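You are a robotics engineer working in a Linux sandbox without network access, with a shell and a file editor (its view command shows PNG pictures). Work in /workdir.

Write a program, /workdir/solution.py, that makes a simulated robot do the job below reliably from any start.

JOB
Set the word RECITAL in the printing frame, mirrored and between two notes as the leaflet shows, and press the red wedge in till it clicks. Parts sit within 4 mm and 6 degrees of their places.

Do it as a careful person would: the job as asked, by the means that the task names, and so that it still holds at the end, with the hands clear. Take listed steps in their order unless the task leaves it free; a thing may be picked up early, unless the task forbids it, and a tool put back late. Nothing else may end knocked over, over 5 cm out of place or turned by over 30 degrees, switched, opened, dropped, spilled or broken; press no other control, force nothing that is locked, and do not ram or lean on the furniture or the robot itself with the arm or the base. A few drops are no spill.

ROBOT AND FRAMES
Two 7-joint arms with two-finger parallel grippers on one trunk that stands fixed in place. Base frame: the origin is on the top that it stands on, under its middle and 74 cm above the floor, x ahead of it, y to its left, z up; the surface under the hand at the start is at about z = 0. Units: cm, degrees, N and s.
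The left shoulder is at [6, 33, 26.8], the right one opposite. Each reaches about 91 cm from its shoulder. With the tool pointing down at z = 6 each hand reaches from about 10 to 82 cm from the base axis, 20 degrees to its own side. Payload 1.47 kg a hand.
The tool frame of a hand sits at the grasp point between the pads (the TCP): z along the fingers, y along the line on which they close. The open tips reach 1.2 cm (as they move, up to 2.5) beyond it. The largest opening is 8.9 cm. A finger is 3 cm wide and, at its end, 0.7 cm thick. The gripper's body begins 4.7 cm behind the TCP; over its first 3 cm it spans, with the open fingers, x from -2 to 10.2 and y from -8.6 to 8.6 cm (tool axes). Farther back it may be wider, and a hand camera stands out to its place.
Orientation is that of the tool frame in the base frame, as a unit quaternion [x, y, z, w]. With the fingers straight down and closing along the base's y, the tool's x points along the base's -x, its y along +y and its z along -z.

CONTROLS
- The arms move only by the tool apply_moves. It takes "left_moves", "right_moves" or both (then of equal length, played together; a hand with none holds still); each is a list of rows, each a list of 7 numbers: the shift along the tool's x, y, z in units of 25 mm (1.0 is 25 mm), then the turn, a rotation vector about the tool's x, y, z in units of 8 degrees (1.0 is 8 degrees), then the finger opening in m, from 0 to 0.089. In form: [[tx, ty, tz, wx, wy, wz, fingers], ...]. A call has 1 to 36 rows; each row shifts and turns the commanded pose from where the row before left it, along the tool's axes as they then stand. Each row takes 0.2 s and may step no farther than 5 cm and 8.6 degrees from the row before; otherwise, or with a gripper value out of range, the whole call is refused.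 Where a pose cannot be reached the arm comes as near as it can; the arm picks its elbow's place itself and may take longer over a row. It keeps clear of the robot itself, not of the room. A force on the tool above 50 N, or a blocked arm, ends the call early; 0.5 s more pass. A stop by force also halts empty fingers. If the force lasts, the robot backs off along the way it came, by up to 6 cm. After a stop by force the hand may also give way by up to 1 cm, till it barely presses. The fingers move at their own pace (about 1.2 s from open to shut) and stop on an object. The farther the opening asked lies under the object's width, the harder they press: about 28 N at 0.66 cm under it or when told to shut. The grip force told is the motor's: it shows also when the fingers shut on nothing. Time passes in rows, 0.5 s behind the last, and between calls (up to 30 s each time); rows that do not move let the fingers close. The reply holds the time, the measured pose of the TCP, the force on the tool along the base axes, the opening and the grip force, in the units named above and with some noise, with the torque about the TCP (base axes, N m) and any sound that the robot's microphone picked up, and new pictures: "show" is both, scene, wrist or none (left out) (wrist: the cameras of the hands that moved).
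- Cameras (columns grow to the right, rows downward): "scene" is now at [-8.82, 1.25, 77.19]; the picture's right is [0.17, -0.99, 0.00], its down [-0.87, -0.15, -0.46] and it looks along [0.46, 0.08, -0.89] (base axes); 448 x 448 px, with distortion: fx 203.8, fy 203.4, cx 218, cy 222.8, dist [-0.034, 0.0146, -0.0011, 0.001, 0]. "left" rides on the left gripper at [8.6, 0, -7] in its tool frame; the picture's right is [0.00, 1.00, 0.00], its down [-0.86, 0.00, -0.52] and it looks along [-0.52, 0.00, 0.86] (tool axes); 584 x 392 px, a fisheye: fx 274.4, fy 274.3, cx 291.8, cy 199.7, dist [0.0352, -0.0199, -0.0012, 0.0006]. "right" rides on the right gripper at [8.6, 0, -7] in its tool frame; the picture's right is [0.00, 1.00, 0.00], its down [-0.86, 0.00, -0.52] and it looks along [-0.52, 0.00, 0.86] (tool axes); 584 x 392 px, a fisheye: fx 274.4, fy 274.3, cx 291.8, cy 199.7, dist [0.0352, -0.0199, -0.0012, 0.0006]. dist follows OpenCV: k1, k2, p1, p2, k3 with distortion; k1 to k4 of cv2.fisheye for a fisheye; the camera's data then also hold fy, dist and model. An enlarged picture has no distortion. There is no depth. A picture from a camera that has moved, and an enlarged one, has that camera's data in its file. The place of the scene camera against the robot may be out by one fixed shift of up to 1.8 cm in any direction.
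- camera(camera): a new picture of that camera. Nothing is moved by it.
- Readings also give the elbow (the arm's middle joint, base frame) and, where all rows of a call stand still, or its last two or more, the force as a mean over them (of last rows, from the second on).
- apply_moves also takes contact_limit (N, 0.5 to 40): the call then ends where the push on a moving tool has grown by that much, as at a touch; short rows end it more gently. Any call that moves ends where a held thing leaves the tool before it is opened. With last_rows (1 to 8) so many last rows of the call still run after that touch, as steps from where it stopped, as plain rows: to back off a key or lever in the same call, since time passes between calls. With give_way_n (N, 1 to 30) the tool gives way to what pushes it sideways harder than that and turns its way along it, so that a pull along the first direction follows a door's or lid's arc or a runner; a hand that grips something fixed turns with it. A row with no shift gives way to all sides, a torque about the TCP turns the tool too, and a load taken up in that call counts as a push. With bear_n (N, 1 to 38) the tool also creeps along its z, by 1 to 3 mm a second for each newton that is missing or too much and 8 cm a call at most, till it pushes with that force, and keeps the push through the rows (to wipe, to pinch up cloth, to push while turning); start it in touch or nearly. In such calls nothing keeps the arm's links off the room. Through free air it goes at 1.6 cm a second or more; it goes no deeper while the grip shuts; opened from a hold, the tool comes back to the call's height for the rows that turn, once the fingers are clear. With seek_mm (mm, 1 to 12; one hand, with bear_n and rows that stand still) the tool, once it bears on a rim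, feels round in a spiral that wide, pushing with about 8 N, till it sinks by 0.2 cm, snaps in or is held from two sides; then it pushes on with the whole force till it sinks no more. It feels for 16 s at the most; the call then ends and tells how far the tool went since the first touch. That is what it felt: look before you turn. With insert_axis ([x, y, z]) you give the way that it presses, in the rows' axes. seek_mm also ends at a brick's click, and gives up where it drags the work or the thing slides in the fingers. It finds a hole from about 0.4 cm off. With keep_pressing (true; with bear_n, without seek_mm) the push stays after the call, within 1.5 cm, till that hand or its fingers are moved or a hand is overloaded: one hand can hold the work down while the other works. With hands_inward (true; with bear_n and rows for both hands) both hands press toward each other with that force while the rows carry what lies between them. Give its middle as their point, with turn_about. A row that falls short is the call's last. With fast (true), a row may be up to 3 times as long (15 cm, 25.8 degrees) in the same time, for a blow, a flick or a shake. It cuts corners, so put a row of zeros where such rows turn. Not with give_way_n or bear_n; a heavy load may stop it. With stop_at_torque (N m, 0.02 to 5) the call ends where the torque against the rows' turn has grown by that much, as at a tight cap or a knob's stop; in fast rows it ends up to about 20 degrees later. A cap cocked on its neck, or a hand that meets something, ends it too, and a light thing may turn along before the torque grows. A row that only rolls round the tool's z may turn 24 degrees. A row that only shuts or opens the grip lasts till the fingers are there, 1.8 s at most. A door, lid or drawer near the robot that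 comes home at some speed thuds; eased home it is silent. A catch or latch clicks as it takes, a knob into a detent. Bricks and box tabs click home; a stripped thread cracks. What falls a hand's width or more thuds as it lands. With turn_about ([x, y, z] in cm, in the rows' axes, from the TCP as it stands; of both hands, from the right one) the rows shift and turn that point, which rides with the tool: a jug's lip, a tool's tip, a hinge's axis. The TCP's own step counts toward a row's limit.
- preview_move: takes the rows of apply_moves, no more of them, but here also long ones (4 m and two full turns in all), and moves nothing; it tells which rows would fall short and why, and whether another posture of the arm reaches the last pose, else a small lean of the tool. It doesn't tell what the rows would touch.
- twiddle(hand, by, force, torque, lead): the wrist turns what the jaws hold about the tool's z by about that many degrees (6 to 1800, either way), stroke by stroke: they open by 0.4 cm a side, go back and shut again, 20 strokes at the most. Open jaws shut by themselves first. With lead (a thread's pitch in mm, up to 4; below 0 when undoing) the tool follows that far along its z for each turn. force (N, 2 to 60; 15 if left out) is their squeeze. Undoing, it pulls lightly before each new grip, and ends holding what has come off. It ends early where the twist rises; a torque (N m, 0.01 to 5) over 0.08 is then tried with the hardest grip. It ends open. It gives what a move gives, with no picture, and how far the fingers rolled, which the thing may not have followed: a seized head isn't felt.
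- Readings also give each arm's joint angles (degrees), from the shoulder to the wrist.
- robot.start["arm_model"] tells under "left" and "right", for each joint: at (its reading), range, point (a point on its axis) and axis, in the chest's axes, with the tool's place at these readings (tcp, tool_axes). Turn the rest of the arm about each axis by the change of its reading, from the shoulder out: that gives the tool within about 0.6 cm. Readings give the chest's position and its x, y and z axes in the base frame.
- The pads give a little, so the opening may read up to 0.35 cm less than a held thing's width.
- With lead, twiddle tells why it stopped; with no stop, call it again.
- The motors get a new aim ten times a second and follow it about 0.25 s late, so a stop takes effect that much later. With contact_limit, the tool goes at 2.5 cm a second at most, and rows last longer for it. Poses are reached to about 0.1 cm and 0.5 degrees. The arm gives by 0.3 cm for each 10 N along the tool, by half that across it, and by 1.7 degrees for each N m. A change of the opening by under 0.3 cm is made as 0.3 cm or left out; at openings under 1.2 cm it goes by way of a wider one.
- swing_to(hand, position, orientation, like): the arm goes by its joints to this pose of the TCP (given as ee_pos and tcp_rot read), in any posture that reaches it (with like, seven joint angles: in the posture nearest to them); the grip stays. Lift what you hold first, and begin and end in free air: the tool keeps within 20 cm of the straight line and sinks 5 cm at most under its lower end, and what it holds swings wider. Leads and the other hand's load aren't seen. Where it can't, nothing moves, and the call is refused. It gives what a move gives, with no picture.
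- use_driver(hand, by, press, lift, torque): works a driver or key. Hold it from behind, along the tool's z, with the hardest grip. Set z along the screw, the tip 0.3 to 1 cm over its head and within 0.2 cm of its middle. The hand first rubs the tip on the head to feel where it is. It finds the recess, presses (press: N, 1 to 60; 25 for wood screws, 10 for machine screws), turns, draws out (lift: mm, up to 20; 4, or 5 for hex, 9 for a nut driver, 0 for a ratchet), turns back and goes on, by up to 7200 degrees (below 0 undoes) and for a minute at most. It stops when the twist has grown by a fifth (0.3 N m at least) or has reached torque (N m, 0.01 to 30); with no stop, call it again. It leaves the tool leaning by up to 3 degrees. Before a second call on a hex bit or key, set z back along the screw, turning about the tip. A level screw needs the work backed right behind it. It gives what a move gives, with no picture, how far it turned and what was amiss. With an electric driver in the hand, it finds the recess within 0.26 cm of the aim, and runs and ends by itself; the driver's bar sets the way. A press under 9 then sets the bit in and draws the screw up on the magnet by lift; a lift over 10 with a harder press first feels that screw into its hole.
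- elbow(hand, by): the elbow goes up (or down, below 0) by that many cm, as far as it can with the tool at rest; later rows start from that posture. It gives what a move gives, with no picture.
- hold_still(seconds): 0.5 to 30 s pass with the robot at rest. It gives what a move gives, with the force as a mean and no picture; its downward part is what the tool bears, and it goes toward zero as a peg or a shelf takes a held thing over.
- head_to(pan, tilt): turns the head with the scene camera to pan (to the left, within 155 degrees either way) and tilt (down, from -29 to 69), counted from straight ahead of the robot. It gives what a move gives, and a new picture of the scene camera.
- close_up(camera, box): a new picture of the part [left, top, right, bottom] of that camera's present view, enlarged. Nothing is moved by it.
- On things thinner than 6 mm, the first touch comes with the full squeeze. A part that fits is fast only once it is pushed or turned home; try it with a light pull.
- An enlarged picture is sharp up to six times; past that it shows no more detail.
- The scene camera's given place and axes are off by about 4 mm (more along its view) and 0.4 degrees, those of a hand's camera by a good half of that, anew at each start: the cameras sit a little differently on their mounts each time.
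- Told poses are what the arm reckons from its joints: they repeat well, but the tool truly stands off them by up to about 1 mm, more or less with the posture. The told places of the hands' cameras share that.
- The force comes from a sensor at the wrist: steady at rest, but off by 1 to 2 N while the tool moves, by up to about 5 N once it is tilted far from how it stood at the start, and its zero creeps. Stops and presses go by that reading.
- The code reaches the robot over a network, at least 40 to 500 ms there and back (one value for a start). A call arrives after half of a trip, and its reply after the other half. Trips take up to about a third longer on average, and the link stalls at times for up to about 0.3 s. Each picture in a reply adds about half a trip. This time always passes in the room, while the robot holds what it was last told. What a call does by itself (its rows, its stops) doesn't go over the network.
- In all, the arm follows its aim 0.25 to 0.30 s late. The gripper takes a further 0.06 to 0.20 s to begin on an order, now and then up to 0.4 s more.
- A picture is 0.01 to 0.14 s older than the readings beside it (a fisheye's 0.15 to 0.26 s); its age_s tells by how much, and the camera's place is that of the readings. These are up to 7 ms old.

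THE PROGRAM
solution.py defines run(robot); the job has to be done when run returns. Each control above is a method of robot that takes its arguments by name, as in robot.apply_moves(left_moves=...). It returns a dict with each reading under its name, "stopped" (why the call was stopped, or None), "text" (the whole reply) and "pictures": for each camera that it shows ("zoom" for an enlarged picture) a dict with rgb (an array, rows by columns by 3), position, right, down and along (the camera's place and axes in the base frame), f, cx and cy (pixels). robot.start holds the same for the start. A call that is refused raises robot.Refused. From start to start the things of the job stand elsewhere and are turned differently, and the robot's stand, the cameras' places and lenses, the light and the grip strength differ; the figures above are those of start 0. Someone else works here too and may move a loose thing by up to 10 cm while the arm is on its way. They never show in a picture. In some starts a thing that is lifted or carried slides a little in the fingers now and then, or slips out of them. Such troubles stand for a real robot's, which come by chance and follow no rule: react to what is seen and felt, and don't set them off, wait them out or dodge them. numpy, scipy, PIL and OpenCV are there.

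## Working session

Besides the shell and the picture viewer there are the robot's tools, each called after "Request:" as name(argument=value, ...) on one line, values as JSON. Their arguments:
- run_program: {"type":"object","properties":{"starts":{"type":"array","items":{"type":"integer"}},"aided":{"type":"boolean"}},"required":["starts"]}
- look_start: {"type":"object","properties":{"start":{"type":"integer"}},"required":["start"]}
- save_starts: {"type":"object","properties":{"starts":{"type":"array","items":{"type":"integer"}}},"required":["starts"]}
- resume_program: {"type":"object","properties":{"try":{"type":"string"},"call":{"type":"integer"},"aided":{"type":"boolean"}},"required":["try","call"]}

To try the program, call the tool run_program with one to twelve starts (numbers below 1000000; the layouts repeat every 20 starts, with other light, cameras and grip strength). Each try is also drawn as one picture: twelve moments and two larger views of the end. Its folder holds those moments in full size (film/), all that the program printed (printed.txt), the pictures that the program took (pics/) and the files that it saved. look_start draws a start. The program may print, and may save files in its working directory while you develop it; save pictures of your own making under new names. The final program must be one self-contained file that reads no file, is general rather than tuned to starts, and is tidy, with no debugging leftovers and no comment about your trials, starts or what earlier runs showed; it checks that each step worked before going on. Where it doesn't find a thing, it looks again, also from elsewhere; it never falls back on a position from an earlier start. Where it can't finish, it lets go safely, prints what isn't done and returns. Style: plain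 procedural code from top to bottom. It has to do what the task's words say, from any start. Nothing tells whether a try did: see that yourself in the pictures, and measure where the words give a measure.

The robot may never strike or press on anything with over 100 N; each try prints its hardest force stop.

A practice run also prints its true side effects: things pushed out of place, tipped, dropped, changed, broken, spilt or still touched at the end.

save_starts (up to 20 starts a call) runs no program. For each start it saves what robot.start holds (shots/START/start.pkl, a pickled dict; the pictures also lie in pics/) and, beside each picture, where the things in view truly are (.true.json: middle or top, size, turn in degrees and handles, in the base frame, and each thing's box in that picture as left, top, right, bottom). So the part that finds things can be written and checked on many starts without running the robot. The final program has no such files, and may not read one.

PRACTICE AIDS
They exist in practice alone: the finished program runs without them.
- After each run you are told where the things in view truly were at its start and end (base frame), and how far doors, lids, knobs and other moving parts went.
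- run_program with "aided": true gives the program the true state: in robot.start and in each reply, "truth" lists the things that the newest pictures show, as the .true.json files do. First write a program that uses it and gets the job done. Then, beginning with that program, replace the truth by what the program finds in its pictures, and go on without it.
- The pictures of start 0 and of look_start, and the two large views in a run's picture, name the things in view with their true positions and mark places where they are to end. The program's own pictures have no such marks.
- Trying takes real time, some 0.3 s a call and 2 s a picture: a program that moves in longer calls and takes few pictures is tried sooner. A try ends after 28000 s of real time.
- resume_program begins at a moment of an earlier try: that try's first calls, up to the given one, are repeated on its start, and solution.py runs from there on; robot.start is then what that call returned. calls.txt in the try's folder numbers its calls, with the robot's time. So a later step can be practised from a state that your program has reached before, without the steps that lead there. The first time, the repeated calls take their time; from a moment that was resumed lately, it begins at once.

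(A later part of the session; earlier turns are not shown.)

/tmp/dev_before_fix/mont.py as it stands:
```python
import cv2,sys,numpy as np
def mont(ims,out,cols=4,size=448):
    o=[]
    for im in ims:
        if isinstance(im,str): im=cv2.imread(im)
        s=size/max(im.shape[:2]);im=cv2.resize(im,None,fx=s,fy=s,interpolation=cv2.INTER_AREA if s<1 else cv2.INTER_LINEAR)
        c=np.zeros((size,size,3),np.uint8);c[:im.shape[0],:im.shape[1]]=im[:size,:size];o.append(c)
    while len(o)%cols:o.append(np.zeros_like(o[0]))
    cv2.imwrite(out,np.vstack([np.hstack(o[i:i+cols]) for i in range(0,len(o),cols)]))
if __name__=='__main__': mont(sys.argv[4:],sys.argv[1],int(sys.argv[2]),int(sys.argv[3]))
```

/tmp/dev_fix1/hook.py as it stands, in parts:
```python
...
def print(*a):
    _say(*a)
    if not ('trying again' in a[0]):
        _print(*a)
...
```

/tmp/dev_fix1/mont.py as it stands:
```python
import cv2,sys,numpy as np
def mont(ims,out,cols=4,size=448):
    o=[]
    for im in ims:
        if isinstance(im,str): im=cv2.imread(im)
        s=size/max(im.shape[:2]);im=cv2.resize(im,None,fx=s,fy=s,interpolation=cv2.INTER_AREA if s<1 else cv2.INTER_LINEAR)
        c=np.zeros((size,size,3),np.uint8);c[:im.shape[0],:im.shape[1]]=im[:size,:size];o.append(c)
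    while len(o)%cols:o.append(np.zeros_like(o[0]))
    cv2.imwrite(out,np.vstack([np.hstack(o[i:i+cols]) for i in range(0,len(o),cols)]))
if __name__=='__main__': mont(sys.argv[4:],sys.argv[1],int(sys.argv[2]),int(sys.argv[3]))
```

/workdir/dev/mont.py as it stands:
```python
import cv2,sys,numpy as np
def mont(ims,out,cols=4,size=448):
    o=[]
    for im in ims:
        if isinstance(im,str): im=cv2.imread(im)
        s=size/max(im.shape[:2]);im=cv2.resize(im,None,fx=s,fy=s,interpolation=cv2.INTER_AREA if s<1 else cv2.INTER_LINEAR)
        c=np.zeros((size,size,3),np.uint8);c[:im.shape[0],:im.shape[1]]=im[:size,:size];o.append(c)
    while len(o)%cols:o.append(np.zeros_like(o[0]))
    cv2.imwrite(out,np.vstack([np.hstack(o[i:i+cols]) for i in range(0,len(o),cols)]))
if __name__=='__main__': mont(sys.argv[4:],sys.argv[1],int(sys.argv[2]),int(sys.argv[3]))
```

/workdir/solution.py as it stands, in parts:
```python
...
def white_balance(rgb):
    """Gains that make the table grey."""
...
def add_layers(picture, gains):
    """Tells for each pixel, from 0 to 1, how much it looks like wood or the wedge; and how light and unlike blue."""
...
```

Request:
run_program(starts=[4001,4106,4203,4315,4409,4513,4616,4718,4805,4914,5000,5117], aided=false)

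```text
start 4001: the program ran to its end; ended at 582 s after 404 calls; force stops 0; side effects: none; picture: runs/033_start4001/film.png
truly, at the start (base frame, cm): printing frame middle [16.5, -8.5, 0.8], turned -83.0 degrees; music note block middle [26.5, 25.0, 1.8], turned -15.0 degrees; letter l block middle [22.0, -33.5, 1.8], turned 176.0 degrees; letter a block middle [35.2, 23.6, 1.6], turned 113.0 degrees; letter t block middle [3.0, 21.2, 1.2], turned -172.0 degrees; letter i block middle [30.7, 5.0, 1.2], turned 83.0 degrees; letter c block middle [30.7, -32.5, 1.8], turned 109.0 degrees; letter e block middle [29.2, -44.0, 1.8], turned -173.0 degrees; letter r block middle [19.5, 23.4, 1.8], turned -74.0 degrees; music note block middle [30.7, -26.9, 1.8], turned -109.0 degrees; red locking wedge middle [15.8, -25.5, 1.4], turned 79.0 degrees; orange jotter middle [51.5, -66.5, 1.8], turned -95.0 degrees; type setting leaflet middle [52.6, -21.8, 13.3], turned -87.0 degrees; black jotter middle [51.5, -66.5, 0.6], turned -87.0 degrees; second type board middle [23.9, -34.9, 0.3], turned -94.0 degrees; letter f block middle [23.7, 11.5, 1.8], turned -89.0 degrees
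truly, at the end (base frame, cm): printing frame middle [16.5, -8.5, 0.8], turned -83.0 degrees; music note block middle [18.0, -16.1, 1.9], turned -83.0 degrees; letter l block middle [16.0, -0.9, 1.9], turned -83.0 degrees; letter a block middle [16.3, -3.3, 1.9], turned -83.0 degrees; letter t block middle [16.7, -5.9, 1.9], turned -83.0 degrees; letter i block middle [16.9, -7.8, 1.9], turned 97.0 degrees; letter c block middle [17.2, -9.5, 1.9], turned -83.0 degrees; letter e block middle [17.5, -11.8, 1.9], turned -83.0 degrees; letter r block middle [17.8, -14.0, 1.9], turned -83.0 degrees; music note block middle [15.7, 1.0, 1.9], turned -83.0 degrees; red locking wedge middle [18.2, -17.9, 2.4], turned -83.0 degrees; type setting leaflet middle [52.6, -21.8, 13.3], turned -87.0 degrees
setting the R: the fingers did not close on it; trying again
Done: the row is set and the wedge has clicked.

start 4106: the program ran to its end; ended at 779 s after 519 calls; force stops 0; side effects: none; picture: runs/033_start4106/film.png
truly, at the start (base frame, cm): printing frame middle [23.9, -5.1, 0.8], turned 95.0 degrees; music note block middle [30.1, 29.5, 1.8], turned 173.0 degrees; letter l block middle [39.9, -26.8, 1.8], turned -59.0 degrees; letter a block middle [38.0, 16.1, 1.8], turned -68.0 degrees; letter t block middle [17.2, 26.7, 1.8], turned -153.0 degrees; letter i block middle [35.5, 21.3, 1.8], turned -162.0 degrees; letter c block middle [21.1, -33.4, 1.8], turned -23.0 degrees; letter e block middle [34.5, -31.5, 1.8], turned -10.0 degrees; letter r block middle [24.6, 19.8, 1.8], turned 165.0 degrees; music note block middle [40.8, -19.3, 0.9], turned 33.0 degrees; red locking wedge middle [28.2, -22.7, 1.3], turned 97.0 degrees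; type setting leaflet middle [59.1, -16.6, 13.3], turned -92.0 degrees; second type board middle [31.0, -32.4, 0.3], turned -83.0 degrees; letter f block middle [30.4, 19.1, 1.8], turned -74.0 degrees; orange jotter middle [56.5, -61.5, 1.8], turned -95.0 degrees; black jotter middle [56.5, -61.5, 0.6], turned -87.0 degrees
truly, at the end (base frame, cm): printing frame middle [23.9, -5.1, 0.8], turned 95.0 degrees; music note block middle [24.2, -14.7, 1.9], turned 95.0 degrees; letter l block middle [24.0, -12.8, 1.9], turned 95.0 degrees; letter a block middle [23.9, -10.4, 1.9], turned 95.0 degrees; letter t block middle [23.6, -7.7, 1.9], turned 95.0 degrees; letter i block middle [23.4, -5.8, 1.9], turned -85.0 degrees; letter c block middle [23.2, -4.1, 1.9], turned 95.0 degrees; letter e block middle [23.0, -1.9, 1.9], turned 95.0 degrees; letter r block middle [22.8, 0.4, 1.9], turned 95.0 degrees; music note block middle [22.6, 2.5, 1.9], turned 95.0 degrees; red locking wedge middle [22.5, 4.3, 2.4], turned 95.0 degrees
setting the L: the fingers did not close on it; trying again
setting the C: it has slipped out; trying again
setting the note: the arm was stopped on its way: stopped (right hand): the held thing left the tool; the commanded pose is now the measured one; trying again
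Done: the row is set and the wedge has clicked.

start 4203: the program ran to its end; ended at 760 s after 543 calls; force stops 0; side effects: none; picture: runs/033_start4203/film.png
truly, at the start (base frame, cm): printing frame middle [25.1, -4.1, 0.8], turned 24.0 degrees; music note block middle [32.0, 31.5, 0.9], turned 78.0 degrees; letter l block middle [33.3, -21.1, 1.5], turned -49.0 degrees; letter a block middle [25.7, 16.2, 1.8], turned 65.0 degrees; letter t block middle [16.3, 19.6, 1.2], turned -175.0 degrees; letter i block middle [38.3, 30.0, 1.5], turned 132.0 degrees; letter c block middle [22.8, -25.8, 1.8], turned -80.0 degrees; letter e block middle [21.5, -41.0, 1.1], turned 11.0 degrees; letter r block middle [40.8, 10.2, 1.8], turned 101.0 degrees; music note block middle [39.3, -36.5, 1.8], turned 165.0 degrees; red locking wedge middle [29.3, -34.4, 1.4], turned 166.0 degrees; type setting leaflet middle [63.1, -6.8, 13.3], turned -88.0 degrees; letter f block middle [34.2, 15.6, 1.8], turned -95.0 degrees; second type board middle [34.1, -31.7, 0.3], turned -83.0 degrees; first type board middle [34.5, 19.6, 0.3], turned -95.0 degrees; blue paint bottle middle [68.0, 23.1, 7.8], turned -68.0 degrees
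truly, at the end (base frame, cm): printing frame middle [25.1, -4.1, 0.8], turned 24.0 degrees; music note block middle [32.0, -0.5, 1.9], turned 24.0 degrees; letter l block middle [17.9, -6.8, 1.9], turned 24.0 degrees; letter a block middle [20.1, -5.8, 1.9], turned 24.0 degrees; letter t block middle [22.6, -4.7, 1.9], turned 24.0 degrees; letter i block middle [24.3, -3.9, 1.9], turned 24.0 degrees; letter c block middle [25.9, -3.2, 1.9], turned 25.0 degrees; letter e block middle [27.9, -2.3, 1.9], turned 25.0 degrees; letter r block middle [30.0, -1.3, 1.9], turned 25.0 degrees; music note block middle [16.2, -7.6, 1.9], turned 24.0 degrees; red locking wedge middle [33.6, 0.3, 2.4], turned 24.0 degrees
truly, parts that move: closet door slides from 0 (shut) to 880 (open) mm: 880 at the start, 880 to 880 on the way, 880 at the end
setting the A: the fingers did not close on it; trying again
setting the R: the frame had to be measured anew; trying again
Done: the row is set and the wedge has clicked.

start 4315: the program ran to its end; ended at 842 s after 521 calls; force stops 0; side effects: none; picture: runs/033_start4315/film.png
truly, at the start (base frame, cm): printing frame middle [31.6, 3.5, 0.8], turned -106.0 degrees; music note block middle [44.0, 42.4, 0.9], turned -8.0 degrees; letter l block middle [24.3, -29.2, 1.8], turned -162.0 degrees; letter a block middle [40.4, 35.7, 1.8], turned 156.0 degrees; letter t block middle [25.7, 38.3, 1.8], turned -168.0 degrees; letter i block middle [46.4, 21.4, 0.6], turned -7.0 degrees; letter c block middle [29.6, -22.0, 1.8], turned -77.0 degrees; letter e block middle [45.6, -23.1, 1.5], turned 79.0 degrees; letter r block middle [25.8, 21.5, 1.8], turned -117.0 degrees; music note block middle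 [24.1, -18.4, 1.8], turned 41.0 degrees; red locking wedge middle [26.8, -12.7, 1.4], turned 107.0 degrees; blue paint bottle middle [68.0, 33.1, 7.8], turned -68.0 degrees; type setting leaflet middle [60.0, 5.0, 13.3], turned -93.0 degrees; letter f block middle [33.5, 26.5, 1.8], turned -90.0 degrees; second type board middle [33.5, -20.5, 0.3], turned -90.0 degrees; first type board middle [33.5, 30.5, 0.3], turned -90.0 degrees
truly, at the end (base frame, cm): printing frame middle [31.6, 3.5, 0.8], turned -106.0 degrees; music note block middle [30.1, -4.0, 1.9], turned -106.0 degrees; letter l block middle [34.2, 10.8, 1.9], turned -106.0 degrees; letter a block middle [33.5, 8.5, 1.9], turned -106.0 degrees; letter t block middle [32.8, 5.8, 1.9], turned -106.0 degrees; letter i block middle [32.3, 4.0, 1.9], turned 74.0 degrees; letter c block middle [31.8, 2.3, 1.9], turned -106.0 degrees; letter e block middle [31.2, 0.2, 1.9], turned -106.0 degrees; letter r block middle [30.6, -2.0, 1.9], turned -106.0 degrees; music note block middle [34.7, 12.5, 1.9], turned -106.0 degrees; red locking wedge middle [29.5, -5.8, 2.4], turned 74.0 degrees
setting the note: the fingers did not close on it; trying again
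Done: the row is set and the wedge has clicked.

start 4409: the program ran to its end; ended at 761 s after 473 calls; force stops 0; side effects: none; picture: runs/033_start4409/film.png
truly, at the start (base frame, cm): printing frame middle [32.4, -5.1, 0.8], turned -159.0 degrees; music note block middle [40.1, 26.2, 1.8], turned 27.0 degrees; letter l block middle [37.3, -35.5, 1.8], turned 37.0 degrees; letter a block middle [45.7, 18.0, 1.6], turned -68.0 degrees; letter t block middle [17.9, 33.3, 1.2], turned 109.0 degrees; letter i block middle [38.8, 19.8, 1.8], turned 91.0 degrees; letter c block middle [44.8, -34.4, 1.8], turned 96.0 degrees; letter e block middle [30.1, -30.9, 1.8], turned -161.0 degrees; letter r block middle [24.0, 13.7, 1.8], turned 178.0 degrees; music note block middle [26.5, -19.0, 1.2], turned -114.0 degrees; red locking wedge middle [29.6, -26.2, 1.4], turned -37.0 degrees; type setting leaflet middle [60.9, -8.1, 13.3], turned -91.0 degrees; letter f block middle [33.8, 15.7, 1.8], turned -94.0 degrees; blue paint bottle middle [68.0, 23.1, 7.8], turned -68.0 degrees; second type board middle [33.4, -31.7, 0.3], turned -75.0 degrees; first type board middle [34.0, 19.6, 0.3], turned -94.0 degrees
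truly, at the end (base frame, cm): printing frame middle [32.4, -5.1, 0.8], turned -159.0 degrees; music note block middle [41.4, -2.2, 1.9], turned -159.0 degrees; letter l block middle [39.7, -2.8, 1.9], turned -159.0 degrees; letter a block middle [37.5, -3.7, 1.9], turned -159.0 degrees; letter t block middle [34.9, -4.6, 1.9], turned -159.0 degrees; letter i block middle [33.2, -5.4, 1.9], turned 21.0 degrees; letter c block middle [31.5, -6.0, 1.9], turned -159.0 degrees; letter e block middle [29.5, -6.8, 1.9], turned -159.0 degrees; letter r block middle [27.3, -7.6, 1.9], turned -159.0 degrees; music note block middle [25.4, -8.4, 1.9], turned -159.0 degrees; red locking wedge middle [23.7, -9.0, 2.4], turned 21.0 degrees
setting the T: the arm does not get there from this posture; trying again
setting the T: the arm found no way; trying again
setting the T: the arm found no way; trying again
setting the I: the frame had to be measured anew; trying again
Done: the row is set and the wedge has clicked.

start 4513: the program ran to its end; ended at 440 s after 262 calls; force stops 0; side effects: none; picture: runs/033_start4513/film.png
truly, at the start (base frame, cm): printing frame middle [25.1, -3.1, 0.8], turned -30.0 degrees; music note block middle [33.2, 35.9, 1.8], turned 124.0 degrees; letter l block middle [37.1, -33.1, 1.8], turned -18.0 degrees; letter a block middle [43.7, 30.5, 1.8], turned -141.0 degrees; letter t block middle [26.7, 30.1, 1.8], turned 15.0 degrees; letter i block middle [29.1, 16.2, 1.5], turned -137.0 degrees; letter c block middle [25.1, -15.7, 1.8], turned -123.0 degrees; letter e block middle [20.9, -34.2, 1.2], turned -2.0 degrees; letter r block middle [34.5, 15.2, 1.5], turned -30.0 degrees; music note block middle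 [45.2, -23.8, 1.5], turned -111.0 degrees; red locking wedge middle [28.6, -27.2, 1.4], turned 150.0 degrees; type setting leaflet middle [62.0, -7.7, 13.3], turned -96.0 degrees; blue paint bottle middle [68.0, 28.1, 7.8], turned -68.0 degrees; second type board middle [33.0, -24.1, 0.3], turned -86.0 degrees; orange jotter middle [61.5, -56.5, 1.8], turned -95.0 degrees; yellow paint bottle middle [66.8, 36.3, 7.8], turned -82.0 degrees
truly, at the end (base frame, cm): printing frame middle [25.1, -3.1, 0.8], turned -30.0 degrees; music note block middle [33.2, 35.9, 1.8], turned 124.0 degrees; letter l block middle [37.1, -33.1, 1.8], turned -18.0 degrees; letter a block middle [43.7, 30.5, 1.8], turned -141.0 degrees; letter t block middle [26.7, 30.1, 1.8], turned 15.0 degrees; letter i block middle [29.1, 16.2, 1.5], turned -137.0 degrees; letter c block middle [25.1, -15.7, 1.8], turned -123.0 degrees; letter e block middle [20.9, -34.2, 1.2], turned -2.0 degrees; letter r block middle [34.5, 15.2, 1.5], turned -30.0 degrees; music note block middle [38.0, -20.2, 1.8], turned -90.0 degrees; red locking wedge middle [28.6, -27.2, 1.4], turned 149.0 degrees
setting the note: it has shifted too far in the fingers; trying again
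setting the note: it has shifted too far in the fingers; trying again
setting the note: it has shifted too far in the fingers; trying again
setting the note: it has shifted too far in the fingers; trying again
setting the note: it has shifted too far in the fingers; trying again
setting the note: it has shifted too far in the fingers; trying again
setting the note: it has shifted too far in the fingers; trying again
setting the note: it has shifted too far in the fingers; trying again
setting the note: it has shifted too far in the fingers; trying again
setting the note: it has shifted too far in the fingers; trying again
Not done: setting the note did not succeed. Still to set: ['note', 'L', 'A', 'T', 'I', 'C', 'E', 'R', 'note', 'wedge']. The wedge has clicked: False.

start 4616: the program ran to its end; ended at 631 s after 441 calls; force stops 0; side effects: none; picture: runs/033_start4616/film.png
truly, at the start (base frame, cm): printing frame middle [21.0, -4.5, 0.8], turned -54.0 degrees; music note block middle [34.2, 13.0, 1.8], turned 131.0 degrees; letter l block middle [35.1, -40.4, 1.6], turned 115.0 degrees; letter a block middle [35.5, 22.4, 1.8], turned -28.0 degrees; letter t block middle [18.0, 27.4, 1.8], turned 148.0 degrees; letter i block middle [26.8, 28.3, 1.8], turned 100.0 degrees; letter c block middle [17.6, -25.6, 1.8], turned 46.0 degrees; letter e block middle [39.2, -29.9, 1.8], turned -90.0 degrees; letter r block middle [18.4, 14.2, 1.6], turned -106.0 degrees; music note block middle [28.5, -24.9, 1.8], turned -109.0 degrees; red locking wedge middle [27.4, -19.9, 1.3], turned 88.0 degrees; type setting leaflet middle [58.0, -6.8, 13.3], turned -86.0 degrees; letter f block middle [29.9, 16.8, 1.8], turned -83.0 degrees;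 blue paint bottle middle [63.0, 23.1, 7.8], turned -68.0 degrees; first type board middle [29.4, 20.8, 0.3], turned -83.0 degrees; second type board middle [28.3, -30.0, 0.3], turned -92.0 degrees
truly, at the end (base frame, cm): printing frame middle [21.0, -4.5, 0.8], turned -54.0 degrees; music note block middle [15.8, 3.5, 1.9], turned -54.0 degrees; letter l block middle [16.9, 2.0, 1.9], turned -54.0 degrees; letter a block middle [18.3, 0.1, 1.9], turned -54.0 degrees; letter t block middle [19.9, -2.1, 1.9], turned -54.0 degrees; letter i block middle [21.0, -3.6, 1.9], turned 126.0 degrees; letter c block middle [22.1, -5.0, 1.9], turned -54.0 degrees; letter e block middle [23.4, -6.8, 1.9], turned -54.0 degrees; letter r block middle [24.7, -8.7, 1.9], turned -54.0 degrees; music note block middle [26.0, -10.4, 1.9], turned -54.0 degrees; red locking wedge middle [27.0, -11.9, 2.4], turned -54.0 degrees
Done: the row is set and the wedge has clicked.

start 4718: the program ran to its end; ended at 619 s after 412 calls; force stops 0; side effects: none; picture: runs/033_start4718/film.png
truly, at the start (base frame, cm): printing frame middle [23.1, 0.3, 0.8], turned 128.0 degrees; music note block middle [39.3, 34.1, 1.7], turned 134.0 degrees; letter l block middle [18.2, -16.5, 1.6], turned -168.0 degrees; letter a block middle [38.4, 23.6, 1.8], turned -102.0 degrees; letter t block middle [17.6, 29.3, 1.6], turned 78.0 degrees; letter i block middle [31.3, 33.3, 1.8], turned -70.0 degrees; letter c block middle [39.3, -29.0, 1.8], turned -33.0 degrees; letter e block middle [19.6, -24.8, 1.8], turned -168.0 degrees; letter r block middle [20.1, 18.3, 1.8], turned 30.0 degrees; music note block middle [36.3, -34.9, 1.8], turned -41.0 degrees;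 red locking wedge middle [24.3, -15.7, 1.2], turned 92.0 degrees; type setting leaflet middle [54.4, -0.5, 13.3], turned -86.0 degrees; letter f block middle [28.5, 21.0, 1.8], turned -95.0 degrees; blue paint bottle middle [63.0, 28.1, 7.8], turned -68.0 degrees; first type board middle [28.9, 25.0, 0.3], turned -95.0 degrees; second type board middle [29.8, -26.2, 0.3], turned -88.0 degrees
truly, at the end (base frame, cm): printing frame middle [23.1, 0.2, 0.8], turned 128.0 degrees; music note block middle [28.6, -7.5, 1.9], turned 128.0 degrees; letter l block middle [27.5, -6.1, 1.9], turned 128.0 degrees; letter a block middle [26.0, -4.2, 1.9], turned 128.0 degrees; letter t block middle [24.3, -2.1, 1.9], turned 128.0 degrees; letter i block middle [23.2, -0.6, 1.9], turned -52.0 degrees; letter c block middle [22.0, 0.8, 1.9], turned 128.0 degrees; letter e block middle [20.7, 2.6, 1.9], turned 128.0 degrees; letter r block middle [19.3, 4.4, 1.9], turned 128.0 degrees; music note block middle [18.0, 6.0, 1.9], turned 128.0 degrees; red locking wedge middle [16.9, 7.5, 2.4], turned 128.0 degrees
setting the L: the fingers did not close on it; trying again
Done: the row is set and the wedge has clicked.

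start 4805: the program ran to its end; ended at 729 s after 500 calls; force stops 0; side effects: none; picture: runs/033_start4805/film.png
truly, at the start (base frame, cm): printing frame middle [21.0, -4.3, 0.8], turned 56.0 degrees; music note block middle [21.0, 29.9, 1.8], turned -160.0 degrees; letter l block middle [23.6, -40.5, 1.7], turned -162.0 degrees; letter a block middle [29.9, 29.6, 1.8], turned 121.0 degrees; letter t block middle [3.1, 21.7, 1.2], turned -37.0 degrees; letter i block middle [18.3, 12.0, 1.8], turned 7.0 degrees; letter c block middle [25.2, -24.4, 1.8], turned 56.0 degrees; letter e block middle [18.3, -39.6, 1.8], turned -128.0 degrees; letter r block middle [29.0, 18.1, 1.8], turned 178.0 degrees; music note block middle [29.3, -34.8, 1.8], turned -151.0 degrees; red locking wedge middle [22.3, -34.2, 1.4], turned -49.0 degrees; type setting leaflet middle [54.6, -11.9, 13.3], turned -90.0 degrees; closet door middle [-7.3, -76.6, 31.7], slid to 88.0 (shut 0.0, open 88.0); blue paint bottle middle [58.0, 23.1, 7.8], turned -68.0 degrees; letter f block middle [23.5, 16.5, 1.8], turned -90.0 degrees; second type board middle [23.5, -30.5, 0.3], turned -90.0 degrees
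truly, at the end (base frame, cm): printing frame middle [21.0, -4.3, 0.8], turned 56.0 degrees; music note block middle [24.9, 2.3, 1.9], turned 56.0 degrees; letter l block middle [16.3, -10.4, 1.9], turned 56.0 degrees; letter a block middle [17.7, -8.4, 1.9], turned 56.0 degrees; letter t block middle [19.2, -6.1, 1.9], turned 56.0 degrees; letter i block middle [20.2, -4.5, 1.9], turned 56.0 degrees; letter c block middle [21.2, -3.1, 1.9], turned 56.0 degrees; letter e block middle [22.5, -1.3, 1.9], turned 56.0 degrees; letter r block middle [23.7, 0.7, 1.9], turned 56.0 degrees; music note block middle [15.3, -11.9, 1.9], turned 56.0 degrees; red locking wedge middle [25.9, 3.9, 2.4], turned -124.0 degrees
truly, parts that move: closet door slides from 0 (shut) to 880 (open) mm: 880 at the start, 880 to 880 on the way, 880 at the end
setting the T: the arm found no way; trying again
Done: the row is set and the wedge has clicked.

start 4914: the program ran to its end; ended at 734 s after 414 calls; force stops 0; side effects: none; picture: runs/033_start4914/film.png
truly, at the start (base frame, cm): printing frame middle [20.2, -6.5, 0.8], turned -134.0 degrees; music note block middle [23.0, 24.9, 1.8], turned -23.0 degrees; letter l block middle [19.2, -22.6, 1.8], turned -65.0 degrees; letter a block middle [38.4, 22.2, 1.8], turned 17.0 degrees; letter t block middle [17.9, 24.0, 1.8], turned 71.0 degrees; letter i block middle [34.2, 9.8, 1.5], turned -142.0 degrees; letter c block middle [32.5, -32.0, 1.8], turned -129.0 degrees; letter e block middle [38.3, -30.3, 1.8], turned -49.0 degrees; letter r block middle [16.8, 9.7, 1.5], turned 101.0 degrees; music note block middle [32.2, -23.1, 1.8], turned 130.0 degrees; red locking wedge middle [24.0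, -32.5, 1.4], turned -91.0 degrees; type setting leaflet middle [59.3, -9.4, 13.3], turned -88.0 degrees; second type board middle [29.7, -30.8, 0.3], turned -84.0 degrees; blue paint bottle middle [63.0, 23.1, 7.8], turned -68.0 degrees; letter f block middle [28.5, 16.5, 1.8], turned -90.0 degrees; first type board middle [28.5, 20.5, 0.3], turned -90.0 degrees
truly, at the end (base frame, cm): printing frame middle [20.2, -6.5, 0.8], turned -134.0 degrees; music note block middle [15.2, -12.4, 1.9], turned -134.0 degrees; letter l block middle [25.9, -1.4, 1.9], turned -134.0 degrees; letter a block middle [24.2, -3.1, 1.9], turned -134.0 degrees; letter t block middle [22.3, -5.0, 1.9], turned -134.0 degrees; letter i block middle [21.0, -6.4, 1.9], turned -134.0 degrees; letter c block middle [19.8, -7.6, 1.9], turned -134.0 degrees; letter e block middle [18.2, -9.3, 1.9], turned -134.0 degrees; letter r block middle [16.6, -10.9, 1.9], turned -134.0 degrees; music note block middle [27.2, 0.0, 1.9], turned -134.0 degrees; red locking wedge middle [13.9, -13.7, 2.4], turned -135.0 degrees
Done: the row is set and the wedge has clicked.

start 5000: the program ran to its end; ended at 691 s after 458 calls; force stops 0; side effects: none; picture: runs/033_start5000/film.png
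truly, at the start (base frame, cm): printing frame middle [22.4, 5.3, 0.8], turned -110.0 degrees; music note block middle [36.5, 28.7, 1.8], turned 112.0 degrees; letter l block middle [18.5, -11.8, 1.8], turned 85.0 degrees; letter a block middle [37.9, 22.9, 1.8], turned -45.0 degrees; letter t block middle [19.8, 36.3, 1.8], turned -158.0 degrees; letter i block middle [38.3, 37.4, 1.8], turned 124.0 degrees; letter c block middle [40.0, -18.3, 1.7], turned 78.0 degrees; letter e block middle [20.0, -20.8, 1.8], turned 111.0 degrees; letter r block middle [21.9, 24.4, 1.8], turned -119.0 degrees; music note block middle [28.7, -16.3, 1.8], turned 73.0 degrees; red locking wedge middle [26.9, -23.8, 1.4], turned 180.0 degrees; type setting leaflet middle [54.9, -4.9, 13.3], turned -91.0 degrees; letter f block middle [28.3, 26.0, 1.8], turned -97.0 degrees; first type board middle [28.8, 30.0, 0.3], turned -97.0 degrees; blue paint bottle middle [63.0, 33.1, 7.8], turned -68.0 degrees; second type board middle [28.5, -20.5, 0.3], turned -90.0 degrees
truly, at the end (base frame, cm): printing frame middle [22.4, 5.4, 0.8], turned -110.0 degrees; music note block middle [26.2, 14.2, 1.9], turned -110.0 degrees; letter l block middle [25.6, 12.4, 1.9], turned -110.0 degrees; letter a block middle [24.8, 10.2, 1.9], turned -110.0 degrees; letter t block middle [23.8, 7.6, 1.9], turned -110.0 degrees; letter i block middle [23.2, 5.9, 1.9], turned 70.0 degrees; letter c block middle [22.5, 4.2, 1.9], turned -110.0 degrees; letter e block middle [21.7, 2.2, 1.9], turned -110.0 degrees; letter r block middle [20.9, 0.0, 1.9], turned -110.0 degrees; music note block middle [20.2, -1.9, 1.9], turned -110.0 degrees; red locking wedge middle [19.6, -3.7, 2.4], turned -110.0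 degrees
setting the L: the fingers did not close on it; trying again
setting the wedge: the arm was stopped on its way: stopped (right hand): the held thing left the tool; the commanded pose is now the measured one; trying again
Done: the row is set and the wedge has clicked.

start 5117: the program ran to its end; ended at 667 s after 450 calls; force stops 0; side effects: none; picture: runs/033_start5117/film.png
truly, at the start (base frame, cm): printing frame middle [25.3, -3.3, 0.8], turned -8.0 degrees; music note block middle [26.9, 11.4, 1.8], turned -68.0 degrees; letter l block middle [44.3, -21.2, 1.8], turned 165.0 degrees; letter a block middle [30.7, 30.8, 1.6], turned -70.0 degrees; letter t block middle [11.6, 20.1, 1.2], turned -59.0 degrees; letter i block middle [33.0, 11.6, 1.8], turned -80.0 degrees; letter c block middle [34.6, -20.2, 1.8], turned -115.0 degrees; letter e block middle [41.5, -33.5, 1.8], turned -174.0 degrees; letter r block middle [43.5, 17.3, 1.8], turned 117.0 degrees; music note block middle [26.8, -26.5, 1.8], turned -107.0 degrees; red locking wedge middle [29.0, -31.9, 1.4], turned 87.0 degrees; type setting leaflet middle [60.7, -11.6, 13.3], turned -99.0 degrees; second type board middle [34.0, -27.9, 0.3], turned -94.0 degrees; letter f block middle [33.5, 16.5, 1.8], turned -90.0 degrees; first type board middle [33.5, 20.5, 0.3], turned -90.0 degrees; orange jotter middle [61.5, -61.5, 1.8], turned -95.0 degrees
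truly, at the end (base frame, cm): printing frame middle [25.3, -3.2, 0.8], turned -8.0 degrees; music note block middle [15.9, -1.4, 1.9], turned -8.0 degrees; letter l block middle [17.8, -1.6, 1.9], turned -8.0 degrees; letter a block middle [20.1, -1.9, 1.9], turned -8.0 degrees; letter t block middle [22.8, -2.3, 1.9], turned -8.0 degrees; letter i block middle [24.7, -2.6, 1.9], turned 172.0 degrees; letter c block middle [26.4, -2.9, 1.9], turned -8.0 degrees; letter e block middle [28.6, -3.2, 1.9], turned -8.0 degrees; letter r block middle [30.9, -3.5, 1.9], turned -8.0 degrees; music note block middle [33.0, -3.8, 1.9], turned -8.0 degrees; red locking wedge middle [34.8, -4.1, 2.4], turned -8.0 degrees
Done: the row is set and the wedge has clicked.
```

```bash
cd /workdir; ls runs/033_start4513/pics/*.png | xargs -n1 basename | tr '\n' ' ' | cut -c1-900; python3 - <<'E'
from PIL import Image, ImageDraw
import glob,os
fs=sorted(glob.glob('runs/033_start4513/pics/*.png'))[-9:]
W=Image.new('RGB',(1260,640))
for i,f in enumerate(fs[:8]):
    im=Image.open(f).convert('RGB'); im.thumbnail((315,315)) if 'zoom' not in f else None
    if 'zoom' in f: im=im.resize((315,315))
    ImageDraw.Draw(im).text((5,5),os.path.basename(f),fill='yellow'); W.paste(im,(315*(i%4),320*(i//4)))
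W.save('v/b.png')
E
```

```text
000_left.png 000_right.png 000_scene.png 017_left.png 020_left.png 022_left.png 023_left.png 024_zoom.png 025_zoom.png 026_zoom.png 028_zoom.png 029_zoom.png 030_zoom.png 032_zoom.png 033_zoom.png 034_zoom.png 036_zoom.png 037_zoom.png 038_right.png 043_left.png 047_left.png 052_left.png 059_right.png 063_right.png 068_right.png 069_left.png 070_zoom.png 075_zoom.png 079_zoom.png 091_right.png 092_zoom.png 105_zoom.png 114_right.png 115_zoom.png 128_zoom.png 138_right.png 139_zoom.png 151_zoom.png 161_right.png 162_zoom.png 174_zoom.png 183_right.png 184_zoom.png 196_zoom.png 205_right.png 206_zoom.png 218_zoom.png 227_right.png 228_zoom.png 240_zoom.png 249_right.png 250_zoom.png 261_zoom.png 270_right.png 271_zoom.png 283_zoom.png 292_right.png 293_zoom.png 
```

View /workdir/v/b.png

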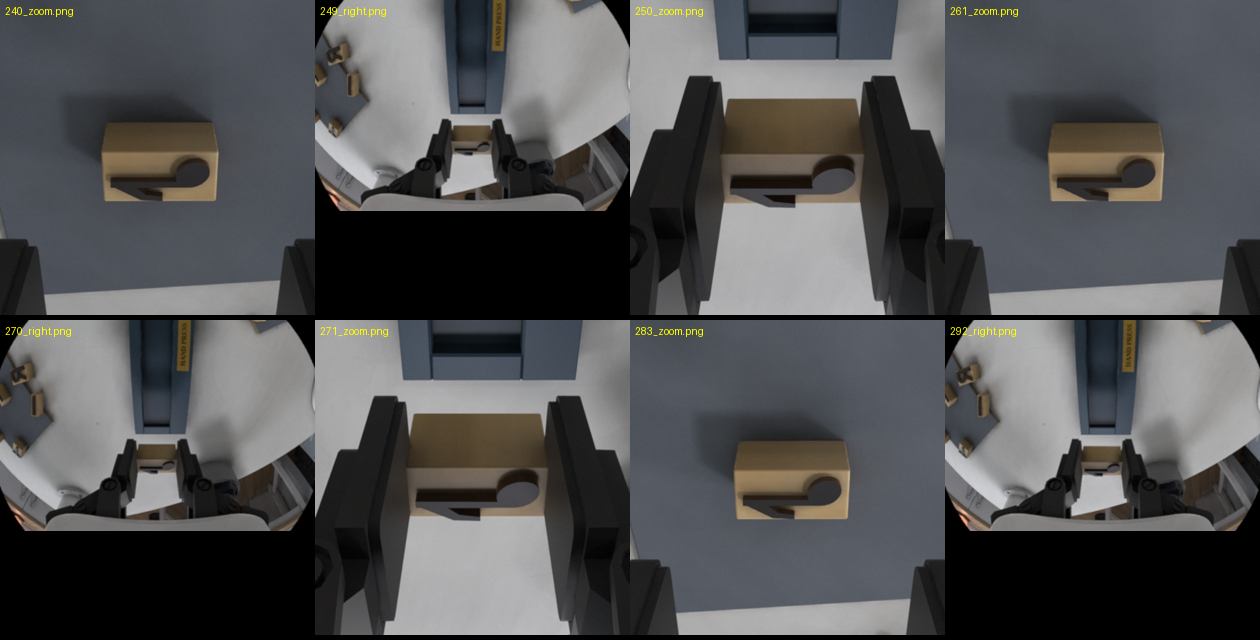

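```bash
cd /workdir; cat > /tmp/h.py <<'E'
import sys,json,numpy as np,cv2
sys.path.insert(0,'/workdir')
from PIL import Image
from types import SimpleNamespace as NS
import solution as S
d='/workdir/runs/033_start4513/pics/'
g=S.white_balance(np.array(Image.open(d+'000_right.png').convert('RGB')))
print('gains',g, S.white_balance(np.array(Image.open(d+'249_right.png').convert('RGB'))))
out=[]
for f in ('240_zoom','250_zoom'):
    rgb=np.array(Image.open(d+f+'.png').convert('RGB'))
    p=NS(rgb=rgb); S.add_layers(p,g)
    out+= [cv2.resize(rgb,(315,315)), cv2.resize(np.dstack([p.wood*255]*3).astype(np.uint8),(315,315))]
    print(rgb.shape)
    r=cv2.resize(rgb,(315,315))
    if f=='250_zoom':
        for xy in ((200,175),(130,185),(140,195),(205,190),(160,120),(140,165),(150,250),(50,180)): print(xy, r[xy[1],xy[0]])
Image.fromarray(np.hstack(out)).save('/workdir/v/b.png')
E
python3 /tmp/h.py
```

```text
gains [1. 1. 1.] [1. 1. 1.]
(584, 584, 3)
(584, 584, 3)
(200, 175) [74 73 77]
(130, 185) [23 16  9]
(140, 195) [22 17 17]
(205, 190) [74 74 77]
(160, 120) [95 77 54]
(140, 165) [113 101  88]
(150, 250) [179 177 178]
(50, 180) [30 30 29]
```

View /workdir/v/b.png

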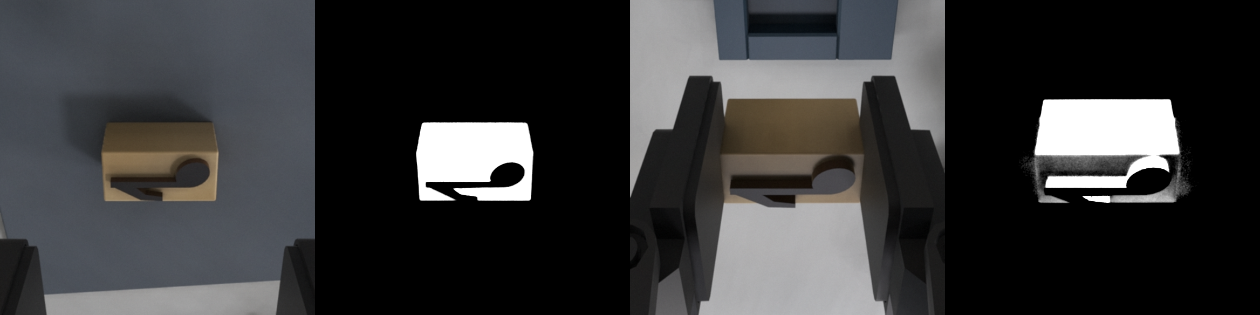

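```bash
cd /workdir; cat dev/off.py | head -50; grep -h "held False" runs/0*/diag.txt | wc -l; grep -h "held True" runs/0*/diag.txt | wc -l
```

```text
import sys,pickle,time,numpy as np,cv2
sys.path.insert(0,'/workdir/dev')
from truth import layout
import glob
for f in sorted(glob.glob('/workdir/dev/p[0-9]_*.py')): exec(compile(open(f).read(),f,'exec'))
np.set_printoptions(linewidth=200,suppress=True,precision=2)
def mkpic(p,gains=np.ones(3)):
    pic=SimpleNamespace(rgb=p['rgb'],place=np.array(p['position']),axes=np.array([p['right'],p['down'],p['along']]),f=np.array([p['f'],p.get('fy',p['f'])]),centre=np.array([p['cx'],p['cy']]),fisheye=p.get('dist') if p.get('model')=='fisheye' else None)
    add_layers(pic,gains);return pic
def overlay(pic,part,w=6.4,layer=False):
    v=window(pic,part.place,50,w)
    im=sample(pic,pic.rgb,v.points).copy()
    if layer: im=np.dstack([sample(pic,pic.red if part.kind=='wedge' else pic.wood,v.points)*200]*3).astype(np.uint8)
    m=paint(blank(v),v,part.kind,part.place,part.R)
    cs,_=cv2.findContours(m,cv2.RETR_LIST,cv2.CHAIN_APPROX_NONE);cv2.drawContours(im,cs,-1,(0,255,0),1)
    cv2.putText(im,'%s %.3f %.2f'%(part.kind,part.misfit,getattr(part,'lead',0)),(3,16),0,0.55,(255,255,0),2)
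    return im[:,:,::-1]
from mont import mont
import json
class Replay:
    def __init__(self,run,start='*'):
        self.dir=glob.glob('/workdir/runs/%03d_start%s'%(run,start))[0]
        self.log={e['n']:e for e in pickle.load(open(self.dir+'/log.pkl','rb'))}
    def at(self,n):
        e=self.log[n];vars(W).update(pickle.loads(e['state']));W.now=e['now']
        hand=e['args']['camera']
        fs=sorted([x for x in glob.glob(self.dir+'/pics/*.json') if 'true' not in x and '/000_' not in x],key=lambda x:int(x.split('/')[-1].split('_')[0]))
        f=fs[sorted(self.log).index(n)]
        raw=json.load(open(f));raw['rgb']=cv2.imread(f[:-4]+'png')[:,:,::-1].copy()
        raw=raw if 'position' in raw else {**raw,**raw.get('camera',{})}
        return hand,as_picture(hand,raw)
class Resumed(Replay):
    def at(self,n):
        e=self.log[n];vars(W).update(pickle.loads(e['state']));W.now=e['now']
        hand=e['args']['camera']
        fs=sorted([x for x in glob.glob(self.dir+'/pics/*.json') if 'true' not in x and '/000_' not in x],key=lambda x:int(x.split('/')[-1].split('_')[0]))
        f=fs[len(fs)-len(self.log)+sorted(self.log).index(n)]
        raw=json.load(open(f));raw['rgb']=cv2.imread(f[:-4]+'png')[:,:,::-1].copy()
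        raw=raw if 'position' in raw else {**raw,**raw.get('camera',{})}
        return hand,as_picture(hand,raw)
0
243
```

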